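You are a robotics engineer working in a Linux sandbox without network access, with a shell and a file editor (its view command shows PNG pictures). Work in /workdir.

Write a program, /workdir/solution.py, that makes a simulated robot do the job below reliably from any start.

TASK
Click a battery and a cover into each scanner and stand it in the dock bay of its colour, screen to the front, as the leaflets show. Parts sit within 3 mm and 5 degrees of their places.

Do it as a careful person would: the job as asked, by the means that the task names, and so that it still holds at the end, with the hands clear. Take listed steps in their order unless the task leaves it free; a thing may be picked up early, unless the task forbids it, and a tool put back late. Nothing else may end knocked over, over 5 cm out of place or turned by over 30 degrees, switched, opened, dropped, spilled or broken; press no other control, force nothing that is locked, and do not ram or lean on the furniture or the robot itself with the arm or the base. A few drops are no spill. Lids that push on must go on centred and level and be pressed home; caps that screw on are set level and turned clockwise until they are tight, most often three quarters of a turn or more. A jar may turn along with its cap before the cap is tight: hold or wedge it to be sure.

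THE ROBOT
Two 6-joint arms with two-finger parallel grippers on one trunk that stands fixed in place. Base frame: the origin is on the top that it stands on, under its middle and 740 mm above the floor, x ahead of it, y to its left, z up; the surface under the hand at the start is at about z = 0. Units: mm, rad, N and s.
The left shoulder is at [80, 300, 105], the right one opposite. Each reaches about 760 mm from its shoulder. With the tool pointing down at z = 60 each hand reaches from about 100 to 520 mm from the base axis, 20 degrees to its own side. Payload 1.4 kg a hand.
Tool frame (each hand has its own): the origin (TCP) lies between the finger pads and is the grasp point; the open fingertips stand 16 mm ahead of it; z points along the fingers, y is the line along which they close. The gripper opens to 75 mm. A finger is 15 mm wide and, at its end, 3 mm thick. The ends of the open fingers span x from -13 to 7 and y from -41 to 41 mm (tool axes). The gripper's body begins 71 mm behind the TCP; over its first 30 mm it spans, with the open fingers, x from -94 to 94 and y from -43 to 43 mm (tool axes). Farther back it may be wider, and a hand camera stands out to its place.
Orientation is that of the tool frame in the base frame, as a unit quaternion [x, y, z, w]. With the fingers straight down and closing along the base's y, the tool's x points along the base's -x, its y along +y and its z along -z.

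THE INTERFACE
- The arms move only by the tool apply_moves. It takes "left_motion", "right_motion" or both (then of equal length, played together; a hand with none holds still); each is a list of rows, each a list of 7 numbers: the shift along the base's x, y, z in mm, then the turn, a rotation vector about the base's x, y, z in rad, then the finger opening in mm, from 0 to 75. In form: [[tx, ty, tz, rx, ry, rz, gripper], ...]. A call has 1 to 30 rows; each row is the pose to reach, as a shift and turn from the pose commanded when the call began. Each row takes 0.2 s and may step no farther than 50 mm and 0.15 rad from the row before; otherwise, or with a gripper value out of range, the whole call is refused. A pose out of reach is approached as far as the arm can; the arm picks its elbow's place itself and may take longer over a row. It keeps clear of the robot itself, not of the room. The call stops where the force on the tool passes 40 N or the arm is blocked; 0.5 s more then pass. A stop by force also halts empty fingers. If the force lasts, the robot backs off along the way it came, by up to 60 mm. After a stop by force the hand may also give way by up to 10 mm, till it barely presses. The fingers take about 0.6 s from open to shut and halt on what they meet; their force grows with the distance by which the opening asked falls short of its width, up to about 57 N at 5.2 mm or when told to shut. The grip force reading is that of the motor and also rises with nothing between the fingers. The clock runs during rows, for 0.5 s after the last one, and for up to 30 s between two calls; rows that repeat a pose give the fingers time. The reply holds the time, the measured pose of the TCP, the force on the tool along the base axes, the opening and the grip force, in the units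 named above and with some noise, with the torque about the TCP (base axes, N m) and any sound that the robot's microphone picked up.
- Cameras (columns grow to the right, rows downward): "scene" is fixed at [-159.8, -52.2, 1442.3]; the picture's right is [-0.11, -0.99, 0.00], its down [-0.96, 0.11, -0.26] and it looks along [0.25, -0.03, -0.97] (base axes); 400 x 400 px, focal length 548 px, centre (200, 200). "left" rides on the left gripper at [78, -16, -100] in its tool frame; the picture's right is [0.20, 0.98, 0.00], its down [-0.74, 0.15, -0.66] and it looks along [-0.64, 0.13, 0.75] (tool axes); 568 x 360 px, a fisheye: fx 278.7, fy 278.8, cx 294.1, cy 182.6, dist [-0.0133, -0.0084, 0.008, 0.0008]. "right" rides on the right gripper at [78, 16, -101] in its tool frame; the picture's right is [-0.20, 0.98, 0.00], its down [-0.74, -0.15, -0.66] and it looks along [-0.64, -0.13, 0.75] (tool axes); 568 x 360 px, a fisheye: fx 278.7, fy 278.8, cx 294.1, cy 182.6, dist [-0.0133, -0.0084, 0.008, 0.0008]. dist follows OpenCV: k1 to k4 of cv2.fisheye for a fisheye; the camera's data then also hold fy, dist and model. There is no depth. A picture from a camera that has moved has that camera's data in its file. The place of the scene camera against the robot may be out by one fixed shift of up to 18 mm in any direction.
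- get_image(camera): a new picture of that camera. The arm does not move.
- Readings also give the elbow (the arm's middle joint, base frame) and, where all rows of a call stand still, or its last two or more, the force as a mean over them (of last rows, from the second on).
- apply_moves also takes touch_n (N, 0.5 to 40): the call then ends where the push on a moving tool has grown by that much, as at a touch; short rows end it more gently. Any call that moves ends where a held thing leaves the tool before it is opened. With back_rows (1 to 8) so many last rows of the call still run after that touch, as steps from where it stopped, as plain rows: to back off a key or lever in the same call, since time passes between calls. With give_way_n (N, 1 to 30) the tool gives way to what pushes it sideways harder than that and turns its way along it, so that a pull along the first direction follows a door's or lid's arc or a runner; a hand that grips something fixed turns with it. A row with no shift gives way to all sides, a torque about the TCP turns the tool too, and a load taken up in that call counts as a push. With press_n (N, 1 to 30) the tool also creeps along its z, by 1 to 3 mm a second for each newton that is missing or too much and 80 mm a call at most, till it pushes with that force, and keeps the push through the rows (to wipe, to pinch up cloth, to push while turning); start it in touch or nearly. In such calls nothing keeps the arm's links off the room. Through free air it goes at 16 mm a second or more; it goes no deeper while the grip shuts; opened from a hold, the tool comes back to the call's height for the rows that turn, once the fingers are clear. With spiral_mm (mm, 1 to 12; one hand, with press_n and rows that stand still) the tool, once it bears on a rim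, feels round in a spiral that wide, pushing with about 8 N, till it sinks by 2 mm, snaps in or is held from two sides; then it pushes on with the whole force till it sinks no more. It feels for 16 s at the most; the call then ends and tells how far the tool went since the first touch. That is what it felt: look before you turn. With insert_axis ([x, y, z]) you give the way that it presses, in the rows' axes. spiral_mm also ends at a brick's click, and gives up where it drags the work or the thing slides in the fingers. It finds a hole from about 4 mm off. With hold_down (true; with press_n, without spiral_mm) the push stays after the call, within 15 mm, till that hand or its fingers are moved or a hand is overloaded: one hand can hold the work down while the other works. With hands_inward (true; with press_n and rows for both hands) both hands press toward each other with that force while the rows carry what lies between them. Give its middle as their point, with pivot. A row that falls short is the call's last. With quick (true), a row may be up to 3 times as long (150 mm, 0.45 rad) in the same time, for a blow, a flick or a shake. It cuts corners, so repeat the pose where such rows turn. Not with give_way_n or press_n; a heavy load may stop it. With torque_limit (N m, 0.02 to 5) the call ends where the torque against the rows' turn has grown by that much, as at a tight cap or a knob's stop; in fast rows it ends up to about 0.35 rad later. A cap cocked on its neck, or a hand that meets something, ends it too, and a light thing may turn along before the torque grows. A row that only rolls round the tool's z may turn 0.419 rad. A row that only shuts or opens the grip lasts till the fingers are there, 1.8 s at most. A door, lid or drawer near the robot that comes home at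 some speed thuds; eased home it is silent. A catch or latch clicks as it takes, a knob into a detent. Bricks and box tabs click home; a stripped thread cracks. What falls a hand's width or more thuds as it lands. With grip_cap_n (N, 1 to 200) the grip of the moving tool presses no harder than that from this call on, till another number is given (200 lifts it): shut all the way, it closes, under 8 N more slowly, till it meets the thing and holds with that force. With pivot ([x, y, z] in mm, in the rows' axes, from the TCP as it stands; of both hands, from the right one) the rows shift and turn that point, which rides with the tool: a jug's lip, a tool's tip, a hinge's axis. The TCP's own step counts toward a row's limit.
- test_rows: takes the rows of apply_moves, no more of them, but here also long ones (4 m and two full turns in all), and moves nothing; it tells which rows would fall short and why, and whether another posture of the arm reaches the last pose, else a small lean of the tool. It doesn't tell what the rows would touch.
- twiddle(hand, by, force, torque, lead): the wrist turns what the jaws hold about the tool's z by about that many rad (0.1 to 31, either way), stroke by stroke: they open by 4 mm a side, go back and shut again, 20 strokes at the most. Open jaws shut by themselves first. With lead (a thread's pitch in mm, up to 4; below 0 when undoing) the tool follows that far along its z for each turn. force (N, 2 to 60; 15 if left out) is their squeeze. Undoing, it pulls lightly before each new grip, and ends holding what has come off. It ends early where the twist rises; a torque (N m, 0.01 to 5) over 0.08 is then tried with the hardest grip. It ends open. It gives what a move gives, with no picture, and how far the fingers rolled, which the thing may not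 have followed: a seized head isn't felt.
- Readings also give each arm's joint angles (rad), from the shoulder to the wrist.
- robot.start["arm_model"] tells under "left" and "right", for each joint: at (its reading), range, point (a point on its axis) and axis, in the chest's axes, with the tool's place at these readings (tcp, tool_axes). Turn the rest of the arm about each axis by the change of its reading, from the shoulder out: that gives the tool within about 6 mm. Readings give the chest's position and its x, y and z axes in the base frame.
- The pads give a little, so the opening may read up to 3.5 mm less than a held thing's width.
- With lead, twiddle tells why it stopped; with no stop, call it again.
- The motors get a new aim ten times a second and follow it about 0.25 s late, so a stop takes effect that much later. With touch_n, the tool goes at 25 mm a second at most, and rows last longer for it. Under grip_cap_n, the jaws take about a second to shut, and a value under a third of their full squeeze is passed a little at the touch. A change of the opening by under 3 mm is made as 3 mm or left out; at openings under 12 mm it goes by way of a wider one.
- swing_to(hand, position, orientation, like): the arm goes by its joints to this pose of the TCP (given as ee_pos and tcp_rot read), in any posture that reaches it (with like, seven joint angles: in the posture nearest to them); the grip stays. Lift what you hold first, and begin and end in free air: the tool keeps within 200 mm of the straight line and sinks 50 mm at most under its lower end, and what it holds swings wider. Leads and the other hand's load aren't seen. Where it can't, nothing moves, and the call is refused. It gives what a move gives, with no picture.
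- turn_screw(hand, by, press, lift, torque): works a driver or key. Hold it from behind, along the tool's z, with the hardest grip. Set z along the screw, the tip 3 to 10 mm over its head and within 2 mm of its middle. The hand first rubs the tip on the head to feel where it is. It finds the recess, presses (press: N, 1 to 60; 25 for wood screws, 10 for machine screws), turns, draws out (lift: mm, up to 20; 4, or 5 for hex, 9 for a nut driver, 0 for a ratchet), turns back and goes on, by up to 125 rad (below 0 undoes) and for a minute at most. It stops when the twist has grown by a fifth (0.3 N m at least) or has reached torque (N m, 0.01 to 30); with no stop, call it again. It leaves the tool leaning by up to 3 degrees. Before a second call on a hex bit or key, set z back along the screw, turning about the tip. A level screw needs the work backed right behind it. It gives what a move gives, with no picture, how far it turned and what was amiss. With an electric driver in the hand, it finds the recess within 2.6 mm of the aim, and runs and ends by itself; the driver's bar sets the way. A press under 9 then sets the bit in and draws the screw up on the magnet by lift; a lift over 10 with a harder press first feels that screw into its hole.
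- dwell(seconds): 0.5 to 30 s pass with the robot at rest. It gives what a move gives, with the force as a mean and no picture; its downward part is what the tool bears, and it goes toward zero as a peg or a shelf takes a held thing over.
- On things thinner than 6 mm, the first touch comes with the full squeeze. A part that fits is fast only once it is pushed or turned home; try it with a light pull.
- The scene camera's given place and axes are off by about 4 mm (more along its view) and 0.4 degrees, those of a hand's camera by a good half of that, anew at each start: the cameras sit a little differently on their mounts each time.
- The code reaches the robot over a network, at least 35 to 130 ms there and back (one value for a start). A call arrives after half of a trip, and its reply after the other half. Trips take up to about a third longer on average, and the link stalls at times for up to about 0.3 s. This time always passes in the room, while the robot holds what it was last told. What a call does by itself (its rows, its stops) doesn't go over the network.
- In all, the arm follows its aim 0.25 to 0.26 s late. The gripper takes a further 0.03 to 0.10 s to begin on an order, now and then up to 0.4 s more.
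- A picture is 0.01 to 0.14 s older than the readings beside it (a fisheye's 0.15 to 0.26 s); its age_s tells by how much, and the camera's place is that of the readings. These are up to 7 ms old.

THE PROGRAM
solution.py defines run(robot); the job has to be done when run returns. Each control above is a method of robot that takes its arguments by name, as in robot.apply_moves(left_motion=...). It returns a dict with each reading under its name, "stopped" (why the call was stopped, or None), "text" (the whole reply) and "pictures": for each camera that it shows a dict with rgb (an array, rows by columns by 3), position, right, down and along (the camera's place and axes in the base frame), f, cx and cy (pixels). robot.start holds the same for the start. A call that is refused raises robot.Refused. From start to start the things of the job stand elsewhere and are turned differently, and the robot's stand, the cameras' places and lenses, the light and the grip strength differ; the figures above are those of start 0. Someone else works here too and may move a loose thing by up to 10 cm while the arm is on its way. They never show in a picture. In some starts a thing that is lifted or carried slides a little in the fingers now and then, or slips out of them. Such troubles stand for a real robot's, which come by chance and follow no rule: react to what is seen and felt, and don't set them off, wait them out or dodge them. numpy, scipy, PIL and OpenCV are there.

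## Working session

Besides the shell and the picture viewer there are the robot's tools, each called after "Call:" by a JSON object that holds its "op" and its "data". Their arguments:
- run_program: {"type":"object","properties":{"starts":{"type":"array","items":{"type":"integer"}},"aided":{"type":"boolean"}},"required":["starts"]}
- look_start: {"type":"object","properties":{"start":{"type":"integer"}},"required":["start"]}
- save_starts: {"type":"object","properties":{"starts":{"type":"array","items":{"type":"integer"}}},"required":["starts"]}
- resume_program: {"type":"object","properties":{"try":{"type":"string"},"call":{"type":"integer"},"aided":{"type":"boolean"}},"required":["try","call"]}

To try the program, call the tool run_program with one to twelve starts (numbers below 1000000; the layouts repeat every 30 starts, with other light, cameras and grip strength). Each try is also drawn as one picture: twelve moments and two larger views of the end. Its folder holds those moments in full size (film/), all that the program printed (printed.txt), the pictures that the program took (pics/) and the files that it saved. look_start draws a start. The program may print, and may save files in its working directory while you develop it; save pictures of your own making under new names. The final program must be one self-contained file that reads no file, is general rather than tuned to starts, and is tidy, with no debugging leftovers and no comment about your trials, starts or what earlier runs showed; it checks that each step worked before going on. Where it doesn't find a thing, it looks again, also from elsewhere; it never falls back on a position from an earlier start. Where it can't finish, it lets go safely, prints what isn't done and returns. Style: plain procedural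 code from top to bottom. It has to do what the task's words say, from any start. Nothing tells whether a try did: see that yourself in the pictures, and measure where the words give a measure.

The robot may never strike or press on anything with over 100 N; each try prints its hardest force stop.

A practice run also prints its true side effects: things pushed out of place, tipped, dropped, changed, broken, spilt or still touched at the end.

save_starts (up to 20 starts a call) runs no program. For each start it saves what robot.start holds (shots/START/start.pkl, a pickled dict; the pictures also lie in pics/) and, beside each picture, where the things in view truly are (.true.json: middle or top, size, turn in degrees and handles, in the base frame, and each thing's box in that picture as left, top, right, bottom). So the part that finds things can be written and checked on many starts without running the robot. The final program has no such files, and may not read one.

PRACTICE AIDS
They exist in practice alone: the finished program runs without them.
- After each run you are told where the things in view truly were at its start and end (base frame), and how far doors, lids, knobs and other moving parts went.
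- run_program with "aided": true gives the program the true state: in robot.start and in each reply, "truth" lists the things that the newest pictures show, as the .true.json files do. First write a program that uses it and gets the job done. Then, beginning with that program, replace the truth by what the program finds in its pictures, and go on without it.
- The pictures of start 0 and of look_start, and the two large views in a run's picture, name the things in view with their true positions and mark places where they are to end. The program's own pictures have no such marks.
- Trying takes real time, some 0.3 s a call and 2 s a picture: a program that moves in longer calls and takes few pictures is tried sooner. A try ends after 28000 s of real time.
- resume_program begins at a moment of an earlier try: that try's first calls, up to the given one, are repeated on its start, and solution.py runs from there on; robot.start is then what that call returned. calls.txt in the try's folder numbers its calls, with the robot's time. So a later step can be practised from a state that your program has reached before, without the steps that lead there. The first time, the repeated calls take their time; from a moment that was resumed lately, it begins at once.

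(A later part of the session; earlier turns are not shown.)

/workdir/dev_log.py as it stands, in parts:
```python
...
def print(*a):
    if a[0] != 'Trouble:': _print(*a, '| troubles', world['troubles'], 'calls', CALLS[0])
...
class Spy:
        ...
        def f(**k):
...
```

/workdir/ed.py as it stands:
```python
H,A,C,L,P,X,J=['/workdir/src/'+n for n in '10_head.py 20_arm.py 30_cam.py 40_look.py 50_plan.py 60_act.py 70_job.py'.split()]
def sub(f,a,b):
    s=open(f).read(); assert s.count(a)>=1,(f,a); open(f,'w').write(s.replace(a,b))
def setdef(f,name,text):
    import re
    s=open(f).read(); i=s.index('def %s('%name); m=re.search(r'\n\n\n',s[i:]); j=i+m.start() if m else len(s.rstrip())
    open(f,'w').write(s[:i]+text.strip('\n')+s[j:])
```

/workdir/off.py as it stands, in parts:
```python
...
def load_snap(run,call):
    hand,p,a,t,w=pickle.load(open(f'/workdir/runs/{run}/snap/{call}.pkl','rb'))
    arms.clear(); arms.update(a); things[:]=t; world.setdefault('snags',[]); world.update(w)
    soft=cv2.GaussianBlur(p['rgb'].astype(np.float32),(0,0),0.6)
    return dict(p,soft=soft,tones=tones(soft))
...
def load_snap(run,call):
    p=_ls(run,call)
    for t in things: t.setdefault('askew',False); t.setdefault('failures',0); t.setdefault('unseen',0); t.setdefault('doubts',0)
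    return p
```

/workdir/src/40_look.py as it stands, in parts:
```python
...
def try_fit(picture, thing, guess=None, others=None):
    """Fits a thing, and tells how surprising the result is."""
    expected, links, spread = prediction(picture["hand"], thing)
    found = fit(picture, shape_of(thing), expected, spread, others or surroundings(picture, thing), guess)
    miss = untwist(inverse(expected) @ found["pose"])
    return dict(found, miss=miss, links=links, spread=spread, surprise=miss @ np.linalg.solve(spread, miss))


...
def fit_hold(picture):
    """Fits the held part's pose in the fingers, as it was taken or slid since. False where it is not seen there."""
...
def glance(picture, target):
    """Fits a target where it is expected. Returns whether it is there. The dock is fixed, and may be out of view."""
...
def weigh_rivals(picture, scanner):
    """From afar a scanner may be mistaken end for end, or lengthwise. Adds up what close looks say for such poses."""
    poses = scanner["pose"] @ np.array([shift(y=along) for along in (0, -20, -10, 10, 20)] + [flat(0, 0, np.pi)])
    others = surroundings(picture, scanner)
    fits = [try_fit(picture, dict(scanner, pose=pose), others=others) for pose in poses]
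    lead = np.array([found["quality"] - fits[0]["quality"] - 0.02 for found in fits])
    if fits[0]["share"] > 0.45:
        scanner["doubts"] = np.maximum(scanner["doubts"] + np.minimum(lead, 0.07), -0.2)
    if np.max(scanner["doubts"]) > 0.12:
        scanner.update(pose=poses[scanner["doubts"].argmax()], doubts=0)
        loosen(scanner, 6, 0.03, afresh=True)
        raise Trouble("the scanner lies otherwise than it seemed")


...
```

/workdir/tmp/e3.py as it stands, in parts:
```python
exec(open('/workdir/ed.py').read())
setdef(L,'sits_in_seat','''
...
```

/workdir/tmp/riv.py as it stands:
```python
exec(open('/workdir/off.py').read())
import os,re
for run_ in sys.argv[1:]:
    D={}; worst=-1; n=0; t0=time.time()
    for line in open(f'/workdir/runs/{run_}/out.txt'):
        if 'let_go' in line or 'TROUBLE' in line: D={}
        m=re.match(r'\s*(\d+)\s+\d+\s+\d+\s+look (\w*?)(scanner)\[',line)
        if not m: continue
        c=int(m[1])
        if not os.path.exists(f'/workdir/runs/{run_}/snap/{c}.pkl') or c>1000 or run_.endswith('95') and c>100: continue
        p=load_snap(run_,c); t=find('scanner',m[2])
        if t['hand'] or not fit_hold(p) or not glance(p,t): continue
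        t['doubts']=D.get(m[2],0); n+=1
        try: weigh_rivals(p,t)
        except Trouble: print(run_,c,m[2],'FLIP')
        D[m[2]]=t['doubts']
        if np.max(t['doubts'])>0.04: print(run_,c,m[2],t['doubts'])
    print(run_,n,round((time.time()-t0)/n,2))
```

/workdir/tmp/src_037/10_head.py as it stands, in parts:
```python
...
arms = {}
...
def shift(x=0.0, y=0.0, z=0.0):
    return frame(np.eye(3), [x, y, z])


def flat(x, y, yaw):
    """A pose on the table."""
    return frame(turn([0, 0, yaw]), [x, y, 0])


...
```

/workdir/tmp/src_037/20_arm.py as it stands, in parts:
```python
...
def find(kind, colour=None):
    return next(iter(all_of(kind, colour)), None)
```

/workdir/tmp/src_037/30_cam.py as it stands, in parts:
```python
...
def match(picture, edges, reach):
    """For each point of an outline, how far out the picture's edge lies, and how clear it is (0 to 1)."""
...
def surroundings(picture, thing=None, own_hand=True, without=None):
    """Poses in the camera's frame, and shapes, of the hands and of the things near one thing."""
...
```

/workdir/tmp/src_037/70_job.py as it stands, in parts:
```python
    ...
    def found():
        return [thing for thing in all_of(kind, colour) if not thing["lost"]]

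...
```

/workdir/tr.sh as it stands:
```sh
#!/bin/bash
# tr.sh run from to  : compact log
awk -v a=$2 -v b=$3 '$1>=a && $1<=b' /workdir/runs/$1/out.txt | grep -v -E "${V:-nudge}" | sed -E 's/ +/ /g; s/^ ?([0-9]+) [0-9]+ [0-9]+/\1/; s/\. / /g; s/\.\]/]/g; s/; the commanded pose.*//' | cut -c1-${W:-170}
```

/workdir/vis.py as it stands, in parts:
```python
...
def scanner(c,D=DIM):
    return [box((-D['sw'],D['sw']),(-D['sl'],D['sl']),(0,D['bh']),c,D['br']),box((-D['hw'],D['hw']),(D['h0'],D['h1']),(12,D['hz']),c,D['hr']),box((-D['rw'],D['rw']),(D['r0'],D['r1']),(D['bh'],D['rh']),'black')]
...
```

```bash
cd /workdir && ./tr.sh 041_start122 95 160 | cut -c1-150; cat > tmp/t2.py <<'EOF'
exec(open('/workdir/off.py').read())
import os,re
def rivals(p,t):
    poses = t["pose"] @ np.array([shift(y=along) for along in (0, -20, -10, 10, 20)] + [flat(0, 0, np.pi)])
    others = surroundings(p, t)
    return [try_fit(p, dict(t, pose=pose), others=others) for pose in poses]
for run_,a,b in (('037_start135',40,100),('034_start95',20,100)):
    for line in open(f'/workdir/runs/{run_}/out.txt'):
        m=re.match(r'\s*(\d+)\s+\d+\s+\d+\s+look (\w*?)(scanner)\[',line)
        if not m: continue
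        c=int(m[1])
        if not a<=c<=b or not os.path.exists(f'/workdir/runs/{run_}/snap/{c}.pkl'): continue
        p=load_snap(run_,c); t=find('scanner',m[2])
        if t['hand'] or not fit_hold(p) or not glance(p,t): continue
        F=rivals(p,t)
        print(run_,c,m[2],'held' if arms[p['hand']]['held'] else 'free',' '.join('%.2f/%.2f'%(f['quality'],f['share']) for f in F))
EOF
python3 tmp/t2.py
```

```text
95 look redscanner[260 -56] q1.00 s0.76 change [-0.3 0.2 -0.6 0 0.1 0 ] 
97 look redscanner[260 -56] q1.00 s0.74 change [-0.3 0.1 0.2 0.1 -0 -0 ] 
99 look redscanner[260 -56] q0.99 s0.73 change [-0.6 0.5 -0.2 0.1 0 0 ] 
100 SOUND heard: snap
104 look redscanner[260 -55] q1.00 s0.93 change [-0.7 1.2 1.8 0.1 -0.1 0.2] 
104 fetch cover redscanner[260 -55]
104 pick_up right cover[ 348 -469] way0.0
104 go_to right [ 348 -468 62]
109 survey right 12 -> 12 CCCC missing 0
109 servo right cover[ 349 -468] fn 3
110 look cover[ 349 -468] q1.00 s1.00 change [-0.1 -0 0.1 0 0 0 ] 
112 look cover[ 349 -468] q1.00 s1.00 change [-0.4 -0.3 -0.2 -0 0 0 ] 
114 servo right cover[ 349 -468] fn 1.5
115 look cover[ 349 -468] q1.00 s1.00 change [-0.5 -0.1 0.1 0 0.1 0 ] 
115 close_on right cover[ 349 -468] 52
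118 hold True 1.00 gap 51.5 change [-0.1 0.1 -0 0.1 -0 0 ]
118 fit_part right cover[ 349 -470] redscanner[261 -55]
118 go_to right [260 -55 66]
118 park left
123 servo right redscanner[261 -55] fn 3
124 hold True 0.94 gap 51.5 change [-0.2 -0.5 -1.1 -0.6 0.1 -0.1]
124 look redscanner[260 -54] q1.00 s0.35 change [-4.6 -2.3 3.1 0.1 0.7 0.4] REL [ 2.8 2.6 20.3 -1.3 0 -0.2] F [ 0 -0.7 1.5]
127 hold True 1.00 gap 51.5 change [ 0.1 0.1 -0.2 0.3 0 0.1]
127 look redscanner[260 -53] q1.00 s0.31 change [-0 -0.8 0.6 -0.2 0 -0 ] REL [ 0.5 1.5 23.7 0.2 -0.3 -0.1] F [ 0.6 0.6 -1.1]
128 servo right redscanner[260 -53] fn 0.7
129 hold True 0.97 gap 51.5 change [-0 0 0.1 -0.1 0 -0 ]
129 look redscanner[259 -53] q1.00 s0.32 change [-1.1 -1.1 0.3 -0.2 0.1 0.3] REL [ 0.6 1.3 11 0.6 -0 -0.2] F [ 1.1 -0.8 1 ]
134 hold True 0.99 gap 51.5 change [-0 -0.1 0.2 0.5 -0 0 ]
134 look redscanner[259 -53] q1.00 s0.26 change [-0.3 0.2 1.2 0 0.2 -0.1] REL [-0.2 -0.1 7.1 0.4 -0.1 0.2] F [-0.8 -0.7 0.2]
136 hold True 0.93 gap 51.5 change [-0 0 -0.1 -0.2 0 -0 ]
136 look redscanner[260 -53] q0.97 s0.31 change [ 0.5 0.5 0.3 -0.1 0 -0 ] REL [ 0 -1 2.6 0.3 0 0.6] F [1.7 0.5 7.2]
138 hold True 0.89 0.87 gap 51.5 change [-0 -0 -0 -0 -0 -0]
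138 look redscanner[260 -53] q1.00 s0.28 change [ 0.4 -0.3 -0.5 -0.2 -0.1 -0.1] REL [-0.3 -1 2.2 0.4 0.1 0.6] F [-0.3 -0.3 8.9]
139 SOUND heard: snap
140 let_go right 62
142 END s(259,-52,14 -87/0) s(322,-273,14 -96/0) s(274,42,14 -82/0) s(318,-186,14 -90/0) b(259,-52,19 -87/0) c(161,-327,7 -95/0) b(183,226,9 -116/0) c
037_start135 63 red held 0.85/0.52 0.71/0.52 0.73/0.50 0.54/0.51 0.43/0.54 0.99/0.47
037_start135 65 red held 0.83/0.50 0.71/0.51 0.73/0.49 0.49/0.50 0.39/0.52 0.98/0.44
037_start135 95 red held 0.89/0.56 0.67/0.51 0.68/0.58 0.76/0.54 0.72/0.57 0.98/0.53
037_start135 97 red held 0.90/0.55 0.62/0.45 0.61/0.56 0.64/0.56 0.70/0.54 0.99/0.54
034_start95 33 red free 0.92/0.90 0.54/1.00 0.71/0.91 0.72/0.89 0.65/0.87 0.86/0.89
034_start95 35 red free 0.92/0.91 0.53/1.00 0.70/0.94 0.73/0.89 0.64/0.87 0.89/0.90
034_start95 38 red free 0.92/0.98 0.60/1.00 0.67/0.95 0.67/0.89 0.61/0.86 1.00/0.90
034_start95 51 red free 0.92/0.88 0.52/1.00 0.68/0.96 0.69/0.89 0.70/0.86 0.99/0.88
034_start95 77 red held 0.73/0.52 0.63/0.52 0.80/0.53 0.43/0.54 0.49/0.44 1.00/0.54
034_start95 79 red held 0.67/0.55 0.47/0.59 0.75/0.54 0.51/0.51 0.41/0.50 0.94/0.57
034_start95 86 red held 0.64/0.56 0.49/0.58 0.52/0.55 0.52/0.51 0.35/0.52 0.92/0.57
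034_start95 92 red held 0.65/0.55 0.49/0.57 0.52/0.53 0.49/0.50 0.33/0.52 0.94/0.55
034_start95 99 red held 0.65/0.54 0.48/0.57 0.52/0.53 0.48/0.50 0.32/0.51 0.94/0.55
```

```bash
cd /workdir && cat > tmp/e4.py <<'EOF'
exec(open('/workdir/ed.py').read())
sub(L,'''    lead = np.array([found["quality"] - fits[0]["quality"] - 0.02 for found in fits])
    if fits[0]["share"] > 0.45:
        scanner["doubts"] = np.maximum(scanner["doubts"] + np.minimum(lead, 0.07), -0.2)
''','''    quality, share = np.transpose([(found["quality"], found["share"]) for found in fits])
    if share[0] > 0.45:
        lead = quality * np.minimum(share / share[0], 1) - quality[0] - 0.02
        scanner["doubts"] = np.maximum(scanner["doubts"] + np.minimum(lead, 0.07), -0.2)
''')
EOF
python3 tmp/e4.py; time python3 tmp/riv.py 037_start135 034_start95 037_start128 037_start126
```

```text
037_start135 65 red [-0.04 -0.2  -0.2  -0.2  -0.2   0.05]
037_start135 97 red [-0.04 -0.2  -0.2  -0.2  -0.2   0.08]
037_start135 86 0.59
034_start95 51 red [-0.02 -0.2  -0.2  -0.2  -0.2   0.05]
034_start95 77 red FLIP
034_start95 79 red [-0.02 -0.2   0.05 -0.2  -0.2   0.07]
034_start95 86 red FLIP
034_start95 92 red [-0.02 -0.19 -0.18 -0.2  -0.2   0.07]
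034_start95 99 red FLIP
034_start95 9 0.6
037_start128 93 0.44
037_start126 83 0.41
real	2m12.114s
user	2m11.520s
sys	0m0.315s
```

```bash
cd /workdir && cat src/20_arm.py
```

```text
# ---------------------------------------------------------------- arms

def ask(control, **arguments):
    """Calls the robot, and counts the clicks that it hears."""
    try:
        reply = getattr(world["robot"], control)(**arguments)
    except world["robot"].Refused as refusal:
        raise Trouble("the robot refused: %s" % refusal)
    heard = reply["text"].partition("heard:")[2]
    world["clicks"] += "snap" in heard or "click" in heard
    return reply


def set_up_arm(hand, start):
    """Notes an arm's joints and camera, and how uncertain its readings are."""
    model = start["arm_model"][hand]
    chest = frame(np.transpose(start["chest axes"]), start["chest position"])
    axis = np.array(model["axis"])[JOINTS] @ chest[:3, :3].T
    tool = frame(Rotation.from_matrix(np.transpose(model["tool_axes"])).as_matrix(), model["tcp"])
    arm = arms[hand] = {
        "at": np.array(model["at"])[JOINTS], "range": np.array(model["range"])[JOINTS],
        "point": apply(chest, np.array(model["point"])[JOINTS]), "axis": axis / np.linalg.norm(axis, axis=1)[:, None],
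        "tool": chest @ tool, "first": 15 * HANDS.index(hand), "bias": np.zeros(15), "play": np.zeros(6),
        "lag": np.zeros(6), "opening": 75.0, "gap": start[hand + "_finger_gap"], "held": None}
    arm["square"] = arm["at"] * [0, 1, 1, 1, 0, 0] + [0, 0, 0, 0, np.pi / 2, 0]
    arm["q"] = read_joints(hand, read_pose(hand, start))
    arm["stated mount"] = arm["mount"] = inverse(read_pose(hand, start)) @ camera_pose(start["pictures"][hand])
    arm["mount spread"] = np.diag(np.square([2, 2, 2, 0.003, 0.003, 0.003]))
    causes = np.diag(np.r_[MISREAD, SLOP, 2.5, 2.5, 2.5])
    causes[12:, :6] = -jacobian(hand, arm["q"])[:3] * MISREAD
    world["spread"][arm["first"]:, arm["first"]:][:15, :15] = causes @ causes.T
    tools, points, axes = chain(hand, arm["square"])
    arm["plane"] = tools[0], points[0], axes[0]


def read_pose(hand, reply):
    return frame(Rotation.from_quat(reply[hand + "_tcp_rot"]).as_matrix(), reply[hand + "_ee_pos"])


def standing(hand):
    """How far the whole arm stands from where its readings put it."""
    return shift(*arms[hand]["bias"][12:])


def read_joints(hand, pose):
    return joints_for(hand, standing(hand) @ pose, exact=True)


def chain(hand, q):
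    """Tool poses, points on the joints and joint axes for rows of joint angles."""
    arm, q = arms[hand], np.atleast_2d(q)
    pose, points, axes = np.tile(standing(hand), (len(q), 1, 1)), [], []
    for j, (point, axis) in enumerate(zip(arm["point"], arm["axis"])):
        points.append(pose[:, :3, :3] @ point + pose[:, :3, 3])
        axes.append(pose[:, :3, :3] @ axis)
        rotation = turn(np.outer(q[:, j] - arm["at"][j], axis))
        pose = pose @ frame(rotation, point - rotation @ point)
    return pose @ arm["tool"], np.stack(points, 1), np.stack(axes, 1)


def jacobian(hand, q, place=None):
    """How a point that rides on the tool shifts, and how it turns, with each joint."""
    tools, points, axes = chain(hand, q)
    place = tools[0, :3, 3] if place is None else place
    return np.vstack([np.cross(axes[0], place - points[0]).T, axes[0].T])


def joints_for(hand, poses, exact=False):
    """Joint angles, elbow up, for one tool pose or many; nan where the arm is too short."""
    arm = arms[hand]
    tool, point, axis = arm["plane"] if "plane" in arm else [part[0] for part in chain(hand, arm["square"])]
    wrist = point[4] + axis[4] * ((point[5] - point[4]) @ axis[4])
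    motion = inverse(standing(hand)) @ np.reshape(poses, (-1, 4, 4)) @ inverse(tool)
    reach = apply(motion, [wrist])[:, 0] - point[0]
    bearing = np.arctan2(reach[:, 1], reach[:, 0])
    lean = Rotation.from_matrix(tool[:3, :3] @ np.diag([-1.0, 1, -1]))
    rest = Rotation.from_rotvec(np.outer(-bearing, [0, 0, 1])) * Rotation.from_matrix(motion[:, :3, :3])
    pitch, sway, roll = (lean.inv() * rest * lean).as_euler("YXZ").T
    shoulder, elbow, knuckle, wrist = [complex(*(p - point[0])[::2]) for p in (point[1], point[2], point[3], wrist)]
    aim = np.hypot(reach[:, 0], reach[:, 1]) + 1j * reach[:, 2] - (wrist - knuckle) * np.exp(-1j * pitch) - shoulder
    upper, lower = elbow - shoulder, knuckle - elbow
    cosine = (abs(upper) ** 2 + abs(aim) ** 2 - abs(lower) ** 2) / (2 * abs(upper) * abs(aim))
    raised = abs(upper) * np.exp(1j * (np.angle(aim) + np.arccos(np.clip(cosine, -1, 1))))
    first, second = np.angle(upper / raised), np.angle(lower / (aim - raised))
    q = arm["square"] + np.c_[bearing * np.sign(axis[0, 2]), first, second - first, pitch - second,
                              sway * np.sign(axis[4, 0]), roll * np.sign(axis[5, 2])]
    q[np.abs(cosine) > 1] = np.nan
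    if np.ndim(poses) > 2:
        return q
    if exact and not np.isnan(q).any():
        now = chain(hand, q)[0][0]
        miss = np.r_[poses[:3, 3] - now[:3, 3], untwist(poses @ inverse(now))[3:]]
        q += np.linalg.lstsq(jacobian(hand, q), miss, rcond=1e-6)[0]
    return q[0]


def offset(hand):
    """What has to be added to the joint readings to give the true angles."""
    return arms[hand]["bias"][:6] + arms[hand]["bias"][6:12] - arms[hand]["lag"]


def true_joints(hand):
    return arms[hand]["q"] + offset(hand)


def tool_pose(hand):
    return chain(hand, true_joints(hand))[0][0]


def joint_room(hand, q):
    """How far true joint angles stay from the nearest stop."""
    low, high = arms[hand]["range"].T + offset(hand)
    return np.nan_to_num(np.minimum(q - low, high - q).min(-1), nan=-1.0)


# ---------------------------------------------------------------- clearance

def hand_balls(hand, opening):
    """Balls (x, y, z, radius) in the tool frame that fill the hand. The first eight are the fingers' ends."""
    ends = [(5, 1.5, 14, 2), (-5, 1.5, 14, 2), (4, 2.5, 4, 3), (-14, 2, 4, 3)]
    finger = [(3, 3.5, -9, 4), (-10, 3, -6, 4), (-23, 2, -8, 4), (0, 6, -26, 7), (-36, 3, -26, 7), (-4, 11, -48, 12),
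              (-30, 8, -48, 11), (-58, 6, -48, 10), (-88, 11, -62, 13), (-4, 11, -64, 13), (-46, 11, -64, 13)]
    balls = [(x, s * (opening / 2 + y), z, r) for part in (ends, finger) for s in (-1, 1) for x, y, z, r in part]
    balls += [(x, y, -80, 15) for x in (-15, -78) for y in (-32, 0, 32)]
    camera = [(80, -16, -100, 15), (83, -19, -111, 15), (52, -12, -106, 9), (20, -8, -110, 9)]
    balls += [(x, y * SIDE[hand], z, r) for x, y, z, r in camera]
    return np.array(balls + [(-45, 0, z, 33) for z in (-100, -135, -170, -205)], float)


def arm_balls(hand, q, opening):
    """Centres (rows of q, balls, 3) and radii of the balls that fill the hand and then the forearm."""
    tools, points, _ = chain(hand, q)
    balls = hand_balls(hand, opening)
    links = [points[:, 4]] + [points[:, 2] + (points[:, 3] - points[:, 2]) * t for t in np.linspace(1, 0, 6)]
    centres = np.concatenate([apply(tools, balls[:, :3]), np.stack(links, 1)], 1)
    return centres, np.r_[balls[:, 3], 48, 44, [38] * 5], tools, points


def load_balls(kind):
    """Balls that fill a part, in its own frame."""
    width, length, height = SIZE[kind]
    r = height / 2 if kind != "scanner" else 9
    balls = [(x, y, r, r) for x in np.linspace(r - width / 2, width / 2 - r, 3)
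             for y in np.linspace(r - length / 2, length / 2 - r, int(length / 16) + 1)]
    if kind == "scanner":
        balls += [(x, y, 22, 10) for x in (-17, 17) for y in (-27, 0, 27, 62)]
    return np.array(balls, float)


def boxes(thing):
    """Middles and half sizes of the boxes that fill a thing, in its own frame."""
    if thing["kind"] == "dock":
        return [((0, 0, 6), (200, 35, 6)), ((0, 0, 20), (168, 18, 20))]
    if thing["kind"] == "scanner":
        back = [((0, 0, 16), (26, 36, 16))] if thing.get("battery") else []
        return [((0, 0, 9.5), (28, 75, 9.5)), ((0, 60, 14), (26, 15, 14))] + back
    half = np.divide(SIZE[thing["kind"]], 2)
    return [((0, 0, half[2]), half)]


def blocks(skip=()):
    """Pose of the middle and half size of the boxes that fill all that stands on the table."""
    found = [(shift(*foot_of(hand)), np.array([36, 100, 6])) for hand in HANDS]
    for thing in things:
        if not thing["hand"] and not thing["lost"] and not any(thing is other for other in skip):
            found += [(thing["pose"] @ shift(*middle), np.array(half)) for middle, half in boxes(thing)]
    return found


def block_distance(points, pose, half):
    out = np.abs(apply(inverse(pose), points)) - half
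    return np.linalg.norm(np.maximum(out, 0), axis=-1) + np.minimum(out.max(-1), 0)


def line_distance(points, first, last):
    first, last = np.asarray(first, float)[..., None, :], np.asarray(last, float)[..., None, :]
    along = np.clip(((points - first) * (last - first)).sum(-1) / ((last - first) ** 2).sum(-1), 0, 1)
    return np.linalg.norm(points - first - along[..., None] * (last - first), axis=-1)


def leaflet_distance(points):
    """Distance from the leaflets, which lean back behind the dock. Till the dock is found, a cautious guess."""
    dock = find("dock")
    foot = dock["pose"][0, 3] + 25 if dock else 440
    return np.maximum((foot + 0.36 * points[..., 2] - points[..., 0]) * 0.94, points[..., 2] - 275)


def wall_y():
    """How far left the arms may go, as the bench stands against a wall. Till the dock is found, a cautious guess."""
    dock = find("dock")
    return max(dock["pose"][1, 3] + 570, 415) if dock else 415


def trunk_distance(points):
    foot = line_distance(points, [0, 0, -40], [0, 0, 35]) - 57
    return np.minimum(foot, line_distance(points, [0, 0, 0], [0, 0, 700]) - 24)


def foot_of(hand):
    """The middle of the plate on which an arm stands."""
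    return arms[hand]["point"][0] * [1, 1, 0]


def own_room(hand, q):
    """For rows of true joint angles, the least room between the hand and the arms' bases, its upper arm and the trunk.

    The robot itself keeps clear of these, but goes by its readings and by the open hand.
    """
    balls, rooms = hand_balls(hand, 75), []
    for angles, spare in ((q, 14), (q - offset(hand), 8)):
        tools, points, _ = chain(hand, angles)
        centres = apply(tools, balls[:, :3])
        gaps = [line_distance(centres, points[:, 1], points[:, 2]) - 47, trunk_distance(centres)]
        shoulders = points[:, 1:2] - [0, 0, 4], foot_of(OTHER[hand]) + [10, 0, 100]
        gaps += [np.linalg.norm(centres - shoulder, axis=-1) - 51 for shoulder in shoulders]
        gaps += [block_distance(centres, standing(name) @ shift(*foot_of(name)), [42, 97, 63]) for name in HANDS]
        rooms.append((np.min(gaps, 0) - balls[:, 3]).min(1) + spare)
    return np.minimum(*rooms)


def clearance(hand, q, opening, load=None, skip=(), partner=True):
    """Least room round the arm, and round a load (kind, pose in the tool frame), for rows of true joint angles."""
    centres, radii, tools, _ = arm_balls(hand, q, opening)
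    room = np.minimum((centres[:, 8:, 2] - radii[8:]).min(1), own_room(hand, q))
    if load:
        balls = load_balls(load[0])
        carried = apply(tools @ load[1], balls[:, :3])
        aside = np.minimum(block_distance(carried, shift(*foot_of(hand)), [45, 97, 110]), carried[..., 2])
        room = np.minimum(room, (aside - balls[:, 3]).min(1))
        centres, radii = np.concatenate([centres, carried], 1), np.r_[radii, balls[:, 3]]
    gaps = [trunk_distance(centres), leaflet_distance(centres), wall_y() - centres[..., 1]]
    gaps += [block_distance(centres, pose, half) for pose, half in blocks(skip)]
    if partner:
        others, sizes, _, joints = arm_balls(OTHER[hand], true_joints(OTHER[hand]), arms[OTHER[hand]]["gap"])
        others, held = others[0], arms[OTHER[hand]]["held"]
        if held:
            balls = load_balls(held["kind"])
            others, sizes = np.vstack([others, apply(held["pose"], balls[:, :3])]), np.r_[sizes, balls[:, 3]]
        gaps.append((np.linalg.norm(centres[:, :, None] - others, axis=-1) - sizes).min(-1))
        gaps.append(line_distance(centres, joints[0, 1], joints[0, 2]) - 45)
    return np.minimum(room, (np.min(gaps, 0) - radii).min(1))


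def load_of(hand):
    """The kind and the pose in the tool frame of what a hand holds, or None."""
    held = arms[hand]["held"]
    return held and (held["kind"], held["grip"])


# ---------------------------------------------------------------- motion

def fade(hand, keep):
    """Lets go of a share of what is known about how the joints give."""
    rows = arms[hand]["first"] + 6 + np.arange(6)
    arms[hand]["bias"][6:12] *= keep
    world["spread"][rows] *= keep[:, None]
    world["spread"][:, rows] *= keep
    world["spread"][rows, rows] += (1 - keep ** 2) * SLOP ** 2


def note_joints(hand, q, commanded=0.0, plan=None):
    """Takes in a new reading. Tracks how far each joint's aim leads its motor, and its link lags behind that."""
    arm = arms[hand]
    if np.isnan(q).any():
        return
    moved, run = q - arm["q"], np.zeros(6)
    track = q if plan is None else plan + np.linspace(0, 1, len(plan) + 1)[1:, None] * (q - plan[-1])
    for step in np.diff(np.vstack([arm["q"], track]), axis=0):
        arm["lag"], run = np.clip(arm["lag"] + step, -LASH, LASH), np.clip(run + step / 0.02, -1, 1)
    arm["q"], arm["play"] = q, arm["play"] + commanded - moved
    if plan is not None:
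        free = np.clip(arm["play"] + run ** 2 * (np.sign(run) * PLAY - arm["play"]), -PLAY, PLAY)
        trust = PLAY * max(1, np.linalg.norm(moved) / 0.25)
        arm["play"] += np.clip(free - arm["play"], -trust, trust)
    fade(hand, np.exp(-np.linalg.norm(moved) / 0.4 - np.minimum(np.abs(moved), 0.005) * 20))
    if arm["held"]:
        arm["held"]["pose"] = tool_pose(hand) @ arm["held"]["grip"]


def rows_for(hand, aims):
    """Rows of apply_moves that take the joints' aims through these values."""
    arm = arms[hand]
    tools = chain(hand, np.vstack([arm["q"] + arm["play"], aims]))[0]
    turns = Rotation.from_matrix(tools[:, :3, :3] @ tools[0, :3, :3].T).as_rotvec()
    for last, spin in zip(turns, turns[1:]):
        if np.linalg.norm(spin - last) > np.pi:
            spin *= 1 - 2 * np.pi / np.linalg.norm(spin)
    return np.c_[tools[:, :3, 3] - tools[0, :3, 3], turns, np.full(len(turns), arm["opening"])][1:].tolist()


def strides(hand, path):
    """How far the tool shifts, and how far it turns, from each row of joint angles to the next."""
    tools = chain(hand, path)[0]
    turned = Rotation.from_matrix(tools[1:, :3, :3] @ np.swapaxes(tools[:-1, :3, :3], 1, 2)).magnitude()
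    return np.array([np.linalg.norm(np.diff(tools[:, :3, 3], axis=0), axis=1), turned])


def command(hand, aims, plan=None):
    """One call of apply_moves. plan holds where the motors are expected on the way, if they move freely."""
    arm = arms[hand]
    before = arm["q"] + arm["play"]
    aims = np.vstack([before, aims])
    long = np.flatnonzero(np.maximum(*strides(hand, aims) / [[47], [0.14]]) > 1)
    aims = np.insert(aims, long + 1, (aims[long] + aims[long + 1]) / 2, axis=0)[1:]
    reply = ask("apply_moves", **{hand + "_motion": rows_for(hand, aims)})
    short = "out of reach" in reply["text"]
    plan = None if reply["stopped"] or short else plan
    note_joints(hand, read_joints(hand, read_pose(hand, reply)), aims[-1] - before, plan)
    arm["gap"], arm["force"] = reply[hand + "_finger_gap"], np.array(reply[hand + "_contact_force"])
    if short and np.abs(arm["play"]).max() > 0.04:
        reply["stopped"] = reply["stopped"] or "the pose is out of reach"
    if reply["stopped"]:
        arm["play"] = np.zeros(6)
    if arm["held"] and arm["gap"] < arm["held"]["width"] - 12:
        reply["stopped"] = "the %s slipped out of the fingers" % arm["held"]["kind"]
        lose(arm["held"])
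    return reply


def relax(hand):
    """Takes back any push."""
    arm = arms[hand]
    spare = arm["play"] - np.clip(arm["play"], -PLAY, PLAY)
    if (np.abs(spare) > PLAY).any():
        steps = np.linspace(0, 1, int(np.abs(spare).max() / 0.025) + 2)[1:, None]
        fade(hand, np.full(6, 1 - min(1, np.abs(spare).max() / 0.08)))
        command(hand, arm["q"] + arm["play"] - steps * spare)


def follow(hand, path, speed=40.0, rest=2, free=True):
    """Runs along rows of true joint angles, so many mm a row. Each aim leads its joint by friction and backlash."""
    arm = arms[hand]
    relax(hand)
    path = np.vstack([true_joints(hand), path])
    length = np.r_[0, np.cumsum(np.maximum(*strides(hand, path) / [[speed], [min(0.1, speed / 250)]]) + 1e-6)]
    steps = np.linspace(0, length[-1], int(np.ceil(length[-1])) + 1)
    path = np.transpose([np.interp(steps, length, column) for column in path.T]) - offset(hand)
    reply, lead, lag, motors, aims = None, arm["play"], arm["lag"], [], []
    for last, q in zip(path, path[1:]):
        share, way = np.clip(np.abs(q - last) / 0.002, 0, 1), np.sign(q - last)
        lead, lag = lead + share * (way * PLAY - lead), lag + share * (way * LASH - lag)
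        motors.append(q + lag - arm["lag"])
        aims.append(motors[-1] + lead)
    for some in np.array_split(np.arange(len(aims)), len(aims) // 24 + 1):
        some = np.r_[some, [-1] * rest] if some[-1] == len(aims) - 1 else some
        reply = command(hand, np.array(aims)[some], np.array(motors)[some] if free else None)
        if reply["stopped"]:
            break
    return reply


def straight(hand, first, last, step=12.0):
    """True joint angles along the straight line between two tool poses, without the first."""
    spin = untwist(last @ inverse(first))[3:]
    count = int(max(np.linalg.norm(last[:3, 3] - first[:3, 3]) / step, np.linalg.norm(spin) / 0.1)) + 1
    t = np.linspace(0, 1, count + 1)[1:, None]
    q = joints_for(hand, frame(turn(t * spin) @ first[:3, :3], first[:3, 3] + t * (last[:3, 3] - first[:3, 3])))
    q[-1] = joints_for(hand, last, exact=True)
    return q


def checked(reply):
    if reply["stopped"]:
        raise Trouble("the move was stopped: " + reply["stopped"])
    return reply


def slide(hand, goal, speed=12.0, free=True):
    """Goes straight to a tool pose nearby."""
    path = straight(hand, tool_pose(hand), goal, step=5.0)
    if joint_room(hand, path).min() < min(0.015, joint_room(hand, true_joints(hand)) - 0.002):
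        raise Trouble("a pose is out of reach")
    return follow(hand, path, speed, free=free)


def miss_of(hand, goal, point):
    """How far a point of the tool, and the tool's turn, are from where a pose puts them."""
    here = tool_pose(hand)
    return np.r_[apply(goal, [point])[0] - apply(here, [point])[0], untwist(goal @ inverse(here))[3:]]


def nudge(hand, goal, within, point, matters):
    """Works toward a pose nearby. Joints stick and slip, so it moves only those that are worth their jitter."""
    arm = arms[hand]
    choices = np.array(list(product((0, 1), repeat=6)))[1:]
    loose = np.outer([-0.8, 0.8], PLAY)
    for _ in range(6):
        miss, before = matters * miss_of(hand, goal, point), arm["q"]
        if np.linalg.norm(miss) < within:
            return
        if np.abs(arm["play"]).max() > 0.06:
            raise Trouble("the %s arm is held up" % hand)
        rates = matters[:, None] * jacobian(hand, true_joints(hand), apply(tool_pose(hand), [point])[0])
        steps = np.linalg.pinv(rates * choices[:, None], 1e-6) @ miss
        best = (np.square(steps @ rates.T - miss).sum(1) + choices @ np.square(JITTER * rates).sum(0)).argmin()
        way = np.sign(steps[best]) * choices[best]
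        side = (way > 0).astype(int), np.arange(6)
        loose = np.array([np.minimum(loose[0], arm["play"]), np.maximum(loose[1], arm["play"])])
        moving = steps[best] + loose[side] + way * LASH - arm["lag"]
        resting = 0.4 * arm["play"] + 0.6 * loose.mean(0)
        checked(command(hand, [before + np.where(way, moving, resting)] * 2))
        stuck = (arm["q"] - before) * way < JITTER / 2
        loose[side] = np.where(way, arm["play"] + way * JITTER * stuck, loose[side])


def push(hand, goal, force):
    """Adds a downward force at the fingertips, and steers them toward a tool pose meanwhile."""
    arm, q = arms[hand], true_joints(hand)
    step = -jacobian(hand, q, apply(tool_pose(hand), [TIPS])[0])[2] * force / STIFFNESS
    bending = arm["first"] + 6 + np.arange(6)
    world["spread"][bending, bending] += np.square(0.2 * step)
    step += 0.7 * (joints_for(hand, shift(z=tool_pose(hand)[2, 3] - goal[2, 3]) @ goal, exact=True) - q)
    return command(hand, arm["q"] + arm["play"] + np.outer([0.25, 0.5, 0.75, 1, 1], np.nan_to_num(step)))


def swing(first, last):
    """Rows that take all joints evenly from one posture to another."""
    count = int(np.abs(last - first).max() / 0.035) + 1
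    return first + np.linspace(0, 1, count + 1)[1:, None] * (last - first)


def ways(hand, goal):
    """Paths to a tool pose, the plainest first: up, across by the joints, and down."""
    here, q = tool_pose(hand), true_joints(hand)
    middle = np.array([0, 0.1, 1.25, 1.1, np.pi / 2, 0])
    for height in (0, 85, 110, 140, 190)[int(apart(here, goal) > 80):]:
        ends = [shift(z=max(0, height - pose[2, 3])) @ pose for pose in (here, goal)]
        up, down = straight(hand, here, ends[0]), straight(hand, goal, ends[1])[::-1]
        up, down = np.vstack([q, up]), np.vstack([down, joints_for(hand, goal, exact=True)])
        up = up[np.minimum.accumulate(joint_room(hand, up)) > min(0.03, joint_room(hand, q) - 0.001)]
        down = down[np.minimum.accumulate(joint_room(hand, down[::-1]))[::-1] > 0.01]
        if not len(up) or not len(down):
            continue
        yield np.vstack([up, swing(up[-1], down[0]), down])
        across = straight(hand, chain(hand, up[-1])[0][0], chain(hand, down[0])[0][0])
        if joint_room(hand, across).min() > 0.02 and np.abs(np.diff(np.vstack([up[-1], across]), axis=0)).max() < 0.3:
            yield np.vstack([up, across, down])
        for share in (0.5, 0.0, 1.0) if height > 110 else ():
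            between = up[-1] + share * (down[0] - up[-1])
            via = np.r_[between[0], middle[1:5], between[5]]
            yield np.vstack([up, swing(up[-1], via), swing(via, down[0]), down])


def plan_way(hand, goal, skip=()):
    """The first path that keeps clear of everything and that the robot accepts, or None.

    A path may begin and end with little room, but should soon gain more. A load is carried low, in case it slips.
    """
    second_best = []
    for path in ways(hand, goal):
        room = clearance(hand, path, max(arms[hand]["gap"], arms[hand]["opening"]), load_of(hand), skip)
        places = chain(hand, path)[0][:, :3, 3]
        need = np.min([room[end] - 1.5 + 0.1 * np.linalg.norm(places - places[end], axis=1) for end in (0, -1)], 0)
        if places[:, 2].min() < min(places[0, 2], places[-1, 2], 60) - 3 or (room < np.minimum(need, 6)).any():
            continue
        fault = np.maximum(np.minimum(need, 14) - room, 0).sum()
        fault += max(places[:, 2].max() - 200, 0) if arms[hand]["held"] else 0
        if fault:
            second_best.append((fault, path))
        elif accepted(hand, path):
            return path
    second_best.sort(key=lambda way: way[0])
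    return next((path for _, path in second_best[:4] if accepted(hand, path)), None)


def accepted(hand, path):
    """Whether the robot says that it can follow a path."""
    aims = path[np.linspace(0, len(path) - 1, min(len(path), 24)).round().astype(int)] - offset(hand)
    reply = ask("test_rows", **{hand + "_motion": rows_for(hand, aims)})
    return not any("fall short" in key for key in reply)


def run_along(hand, path):
    if path is None:
        raise Trouble("no clear way for the %s hand" % hand)
    checked(follow(hand, path, 26.0 if arms[hand]["held"] else 38.0))


def set_fingers(hand, opening):
    arm = arms[hand]
    arm["opening"] = float(opening)
    return command(hand, [arm["q"] + arm["play"]] * 4)


def all_of(kind, colour=None):
    return [thing for thing in things if (thing["kind"], thing["colour"]) == (kind, colour)]


def find(kind, colour=None):
    return next(iter(all_of(kind, colour)), None)
```

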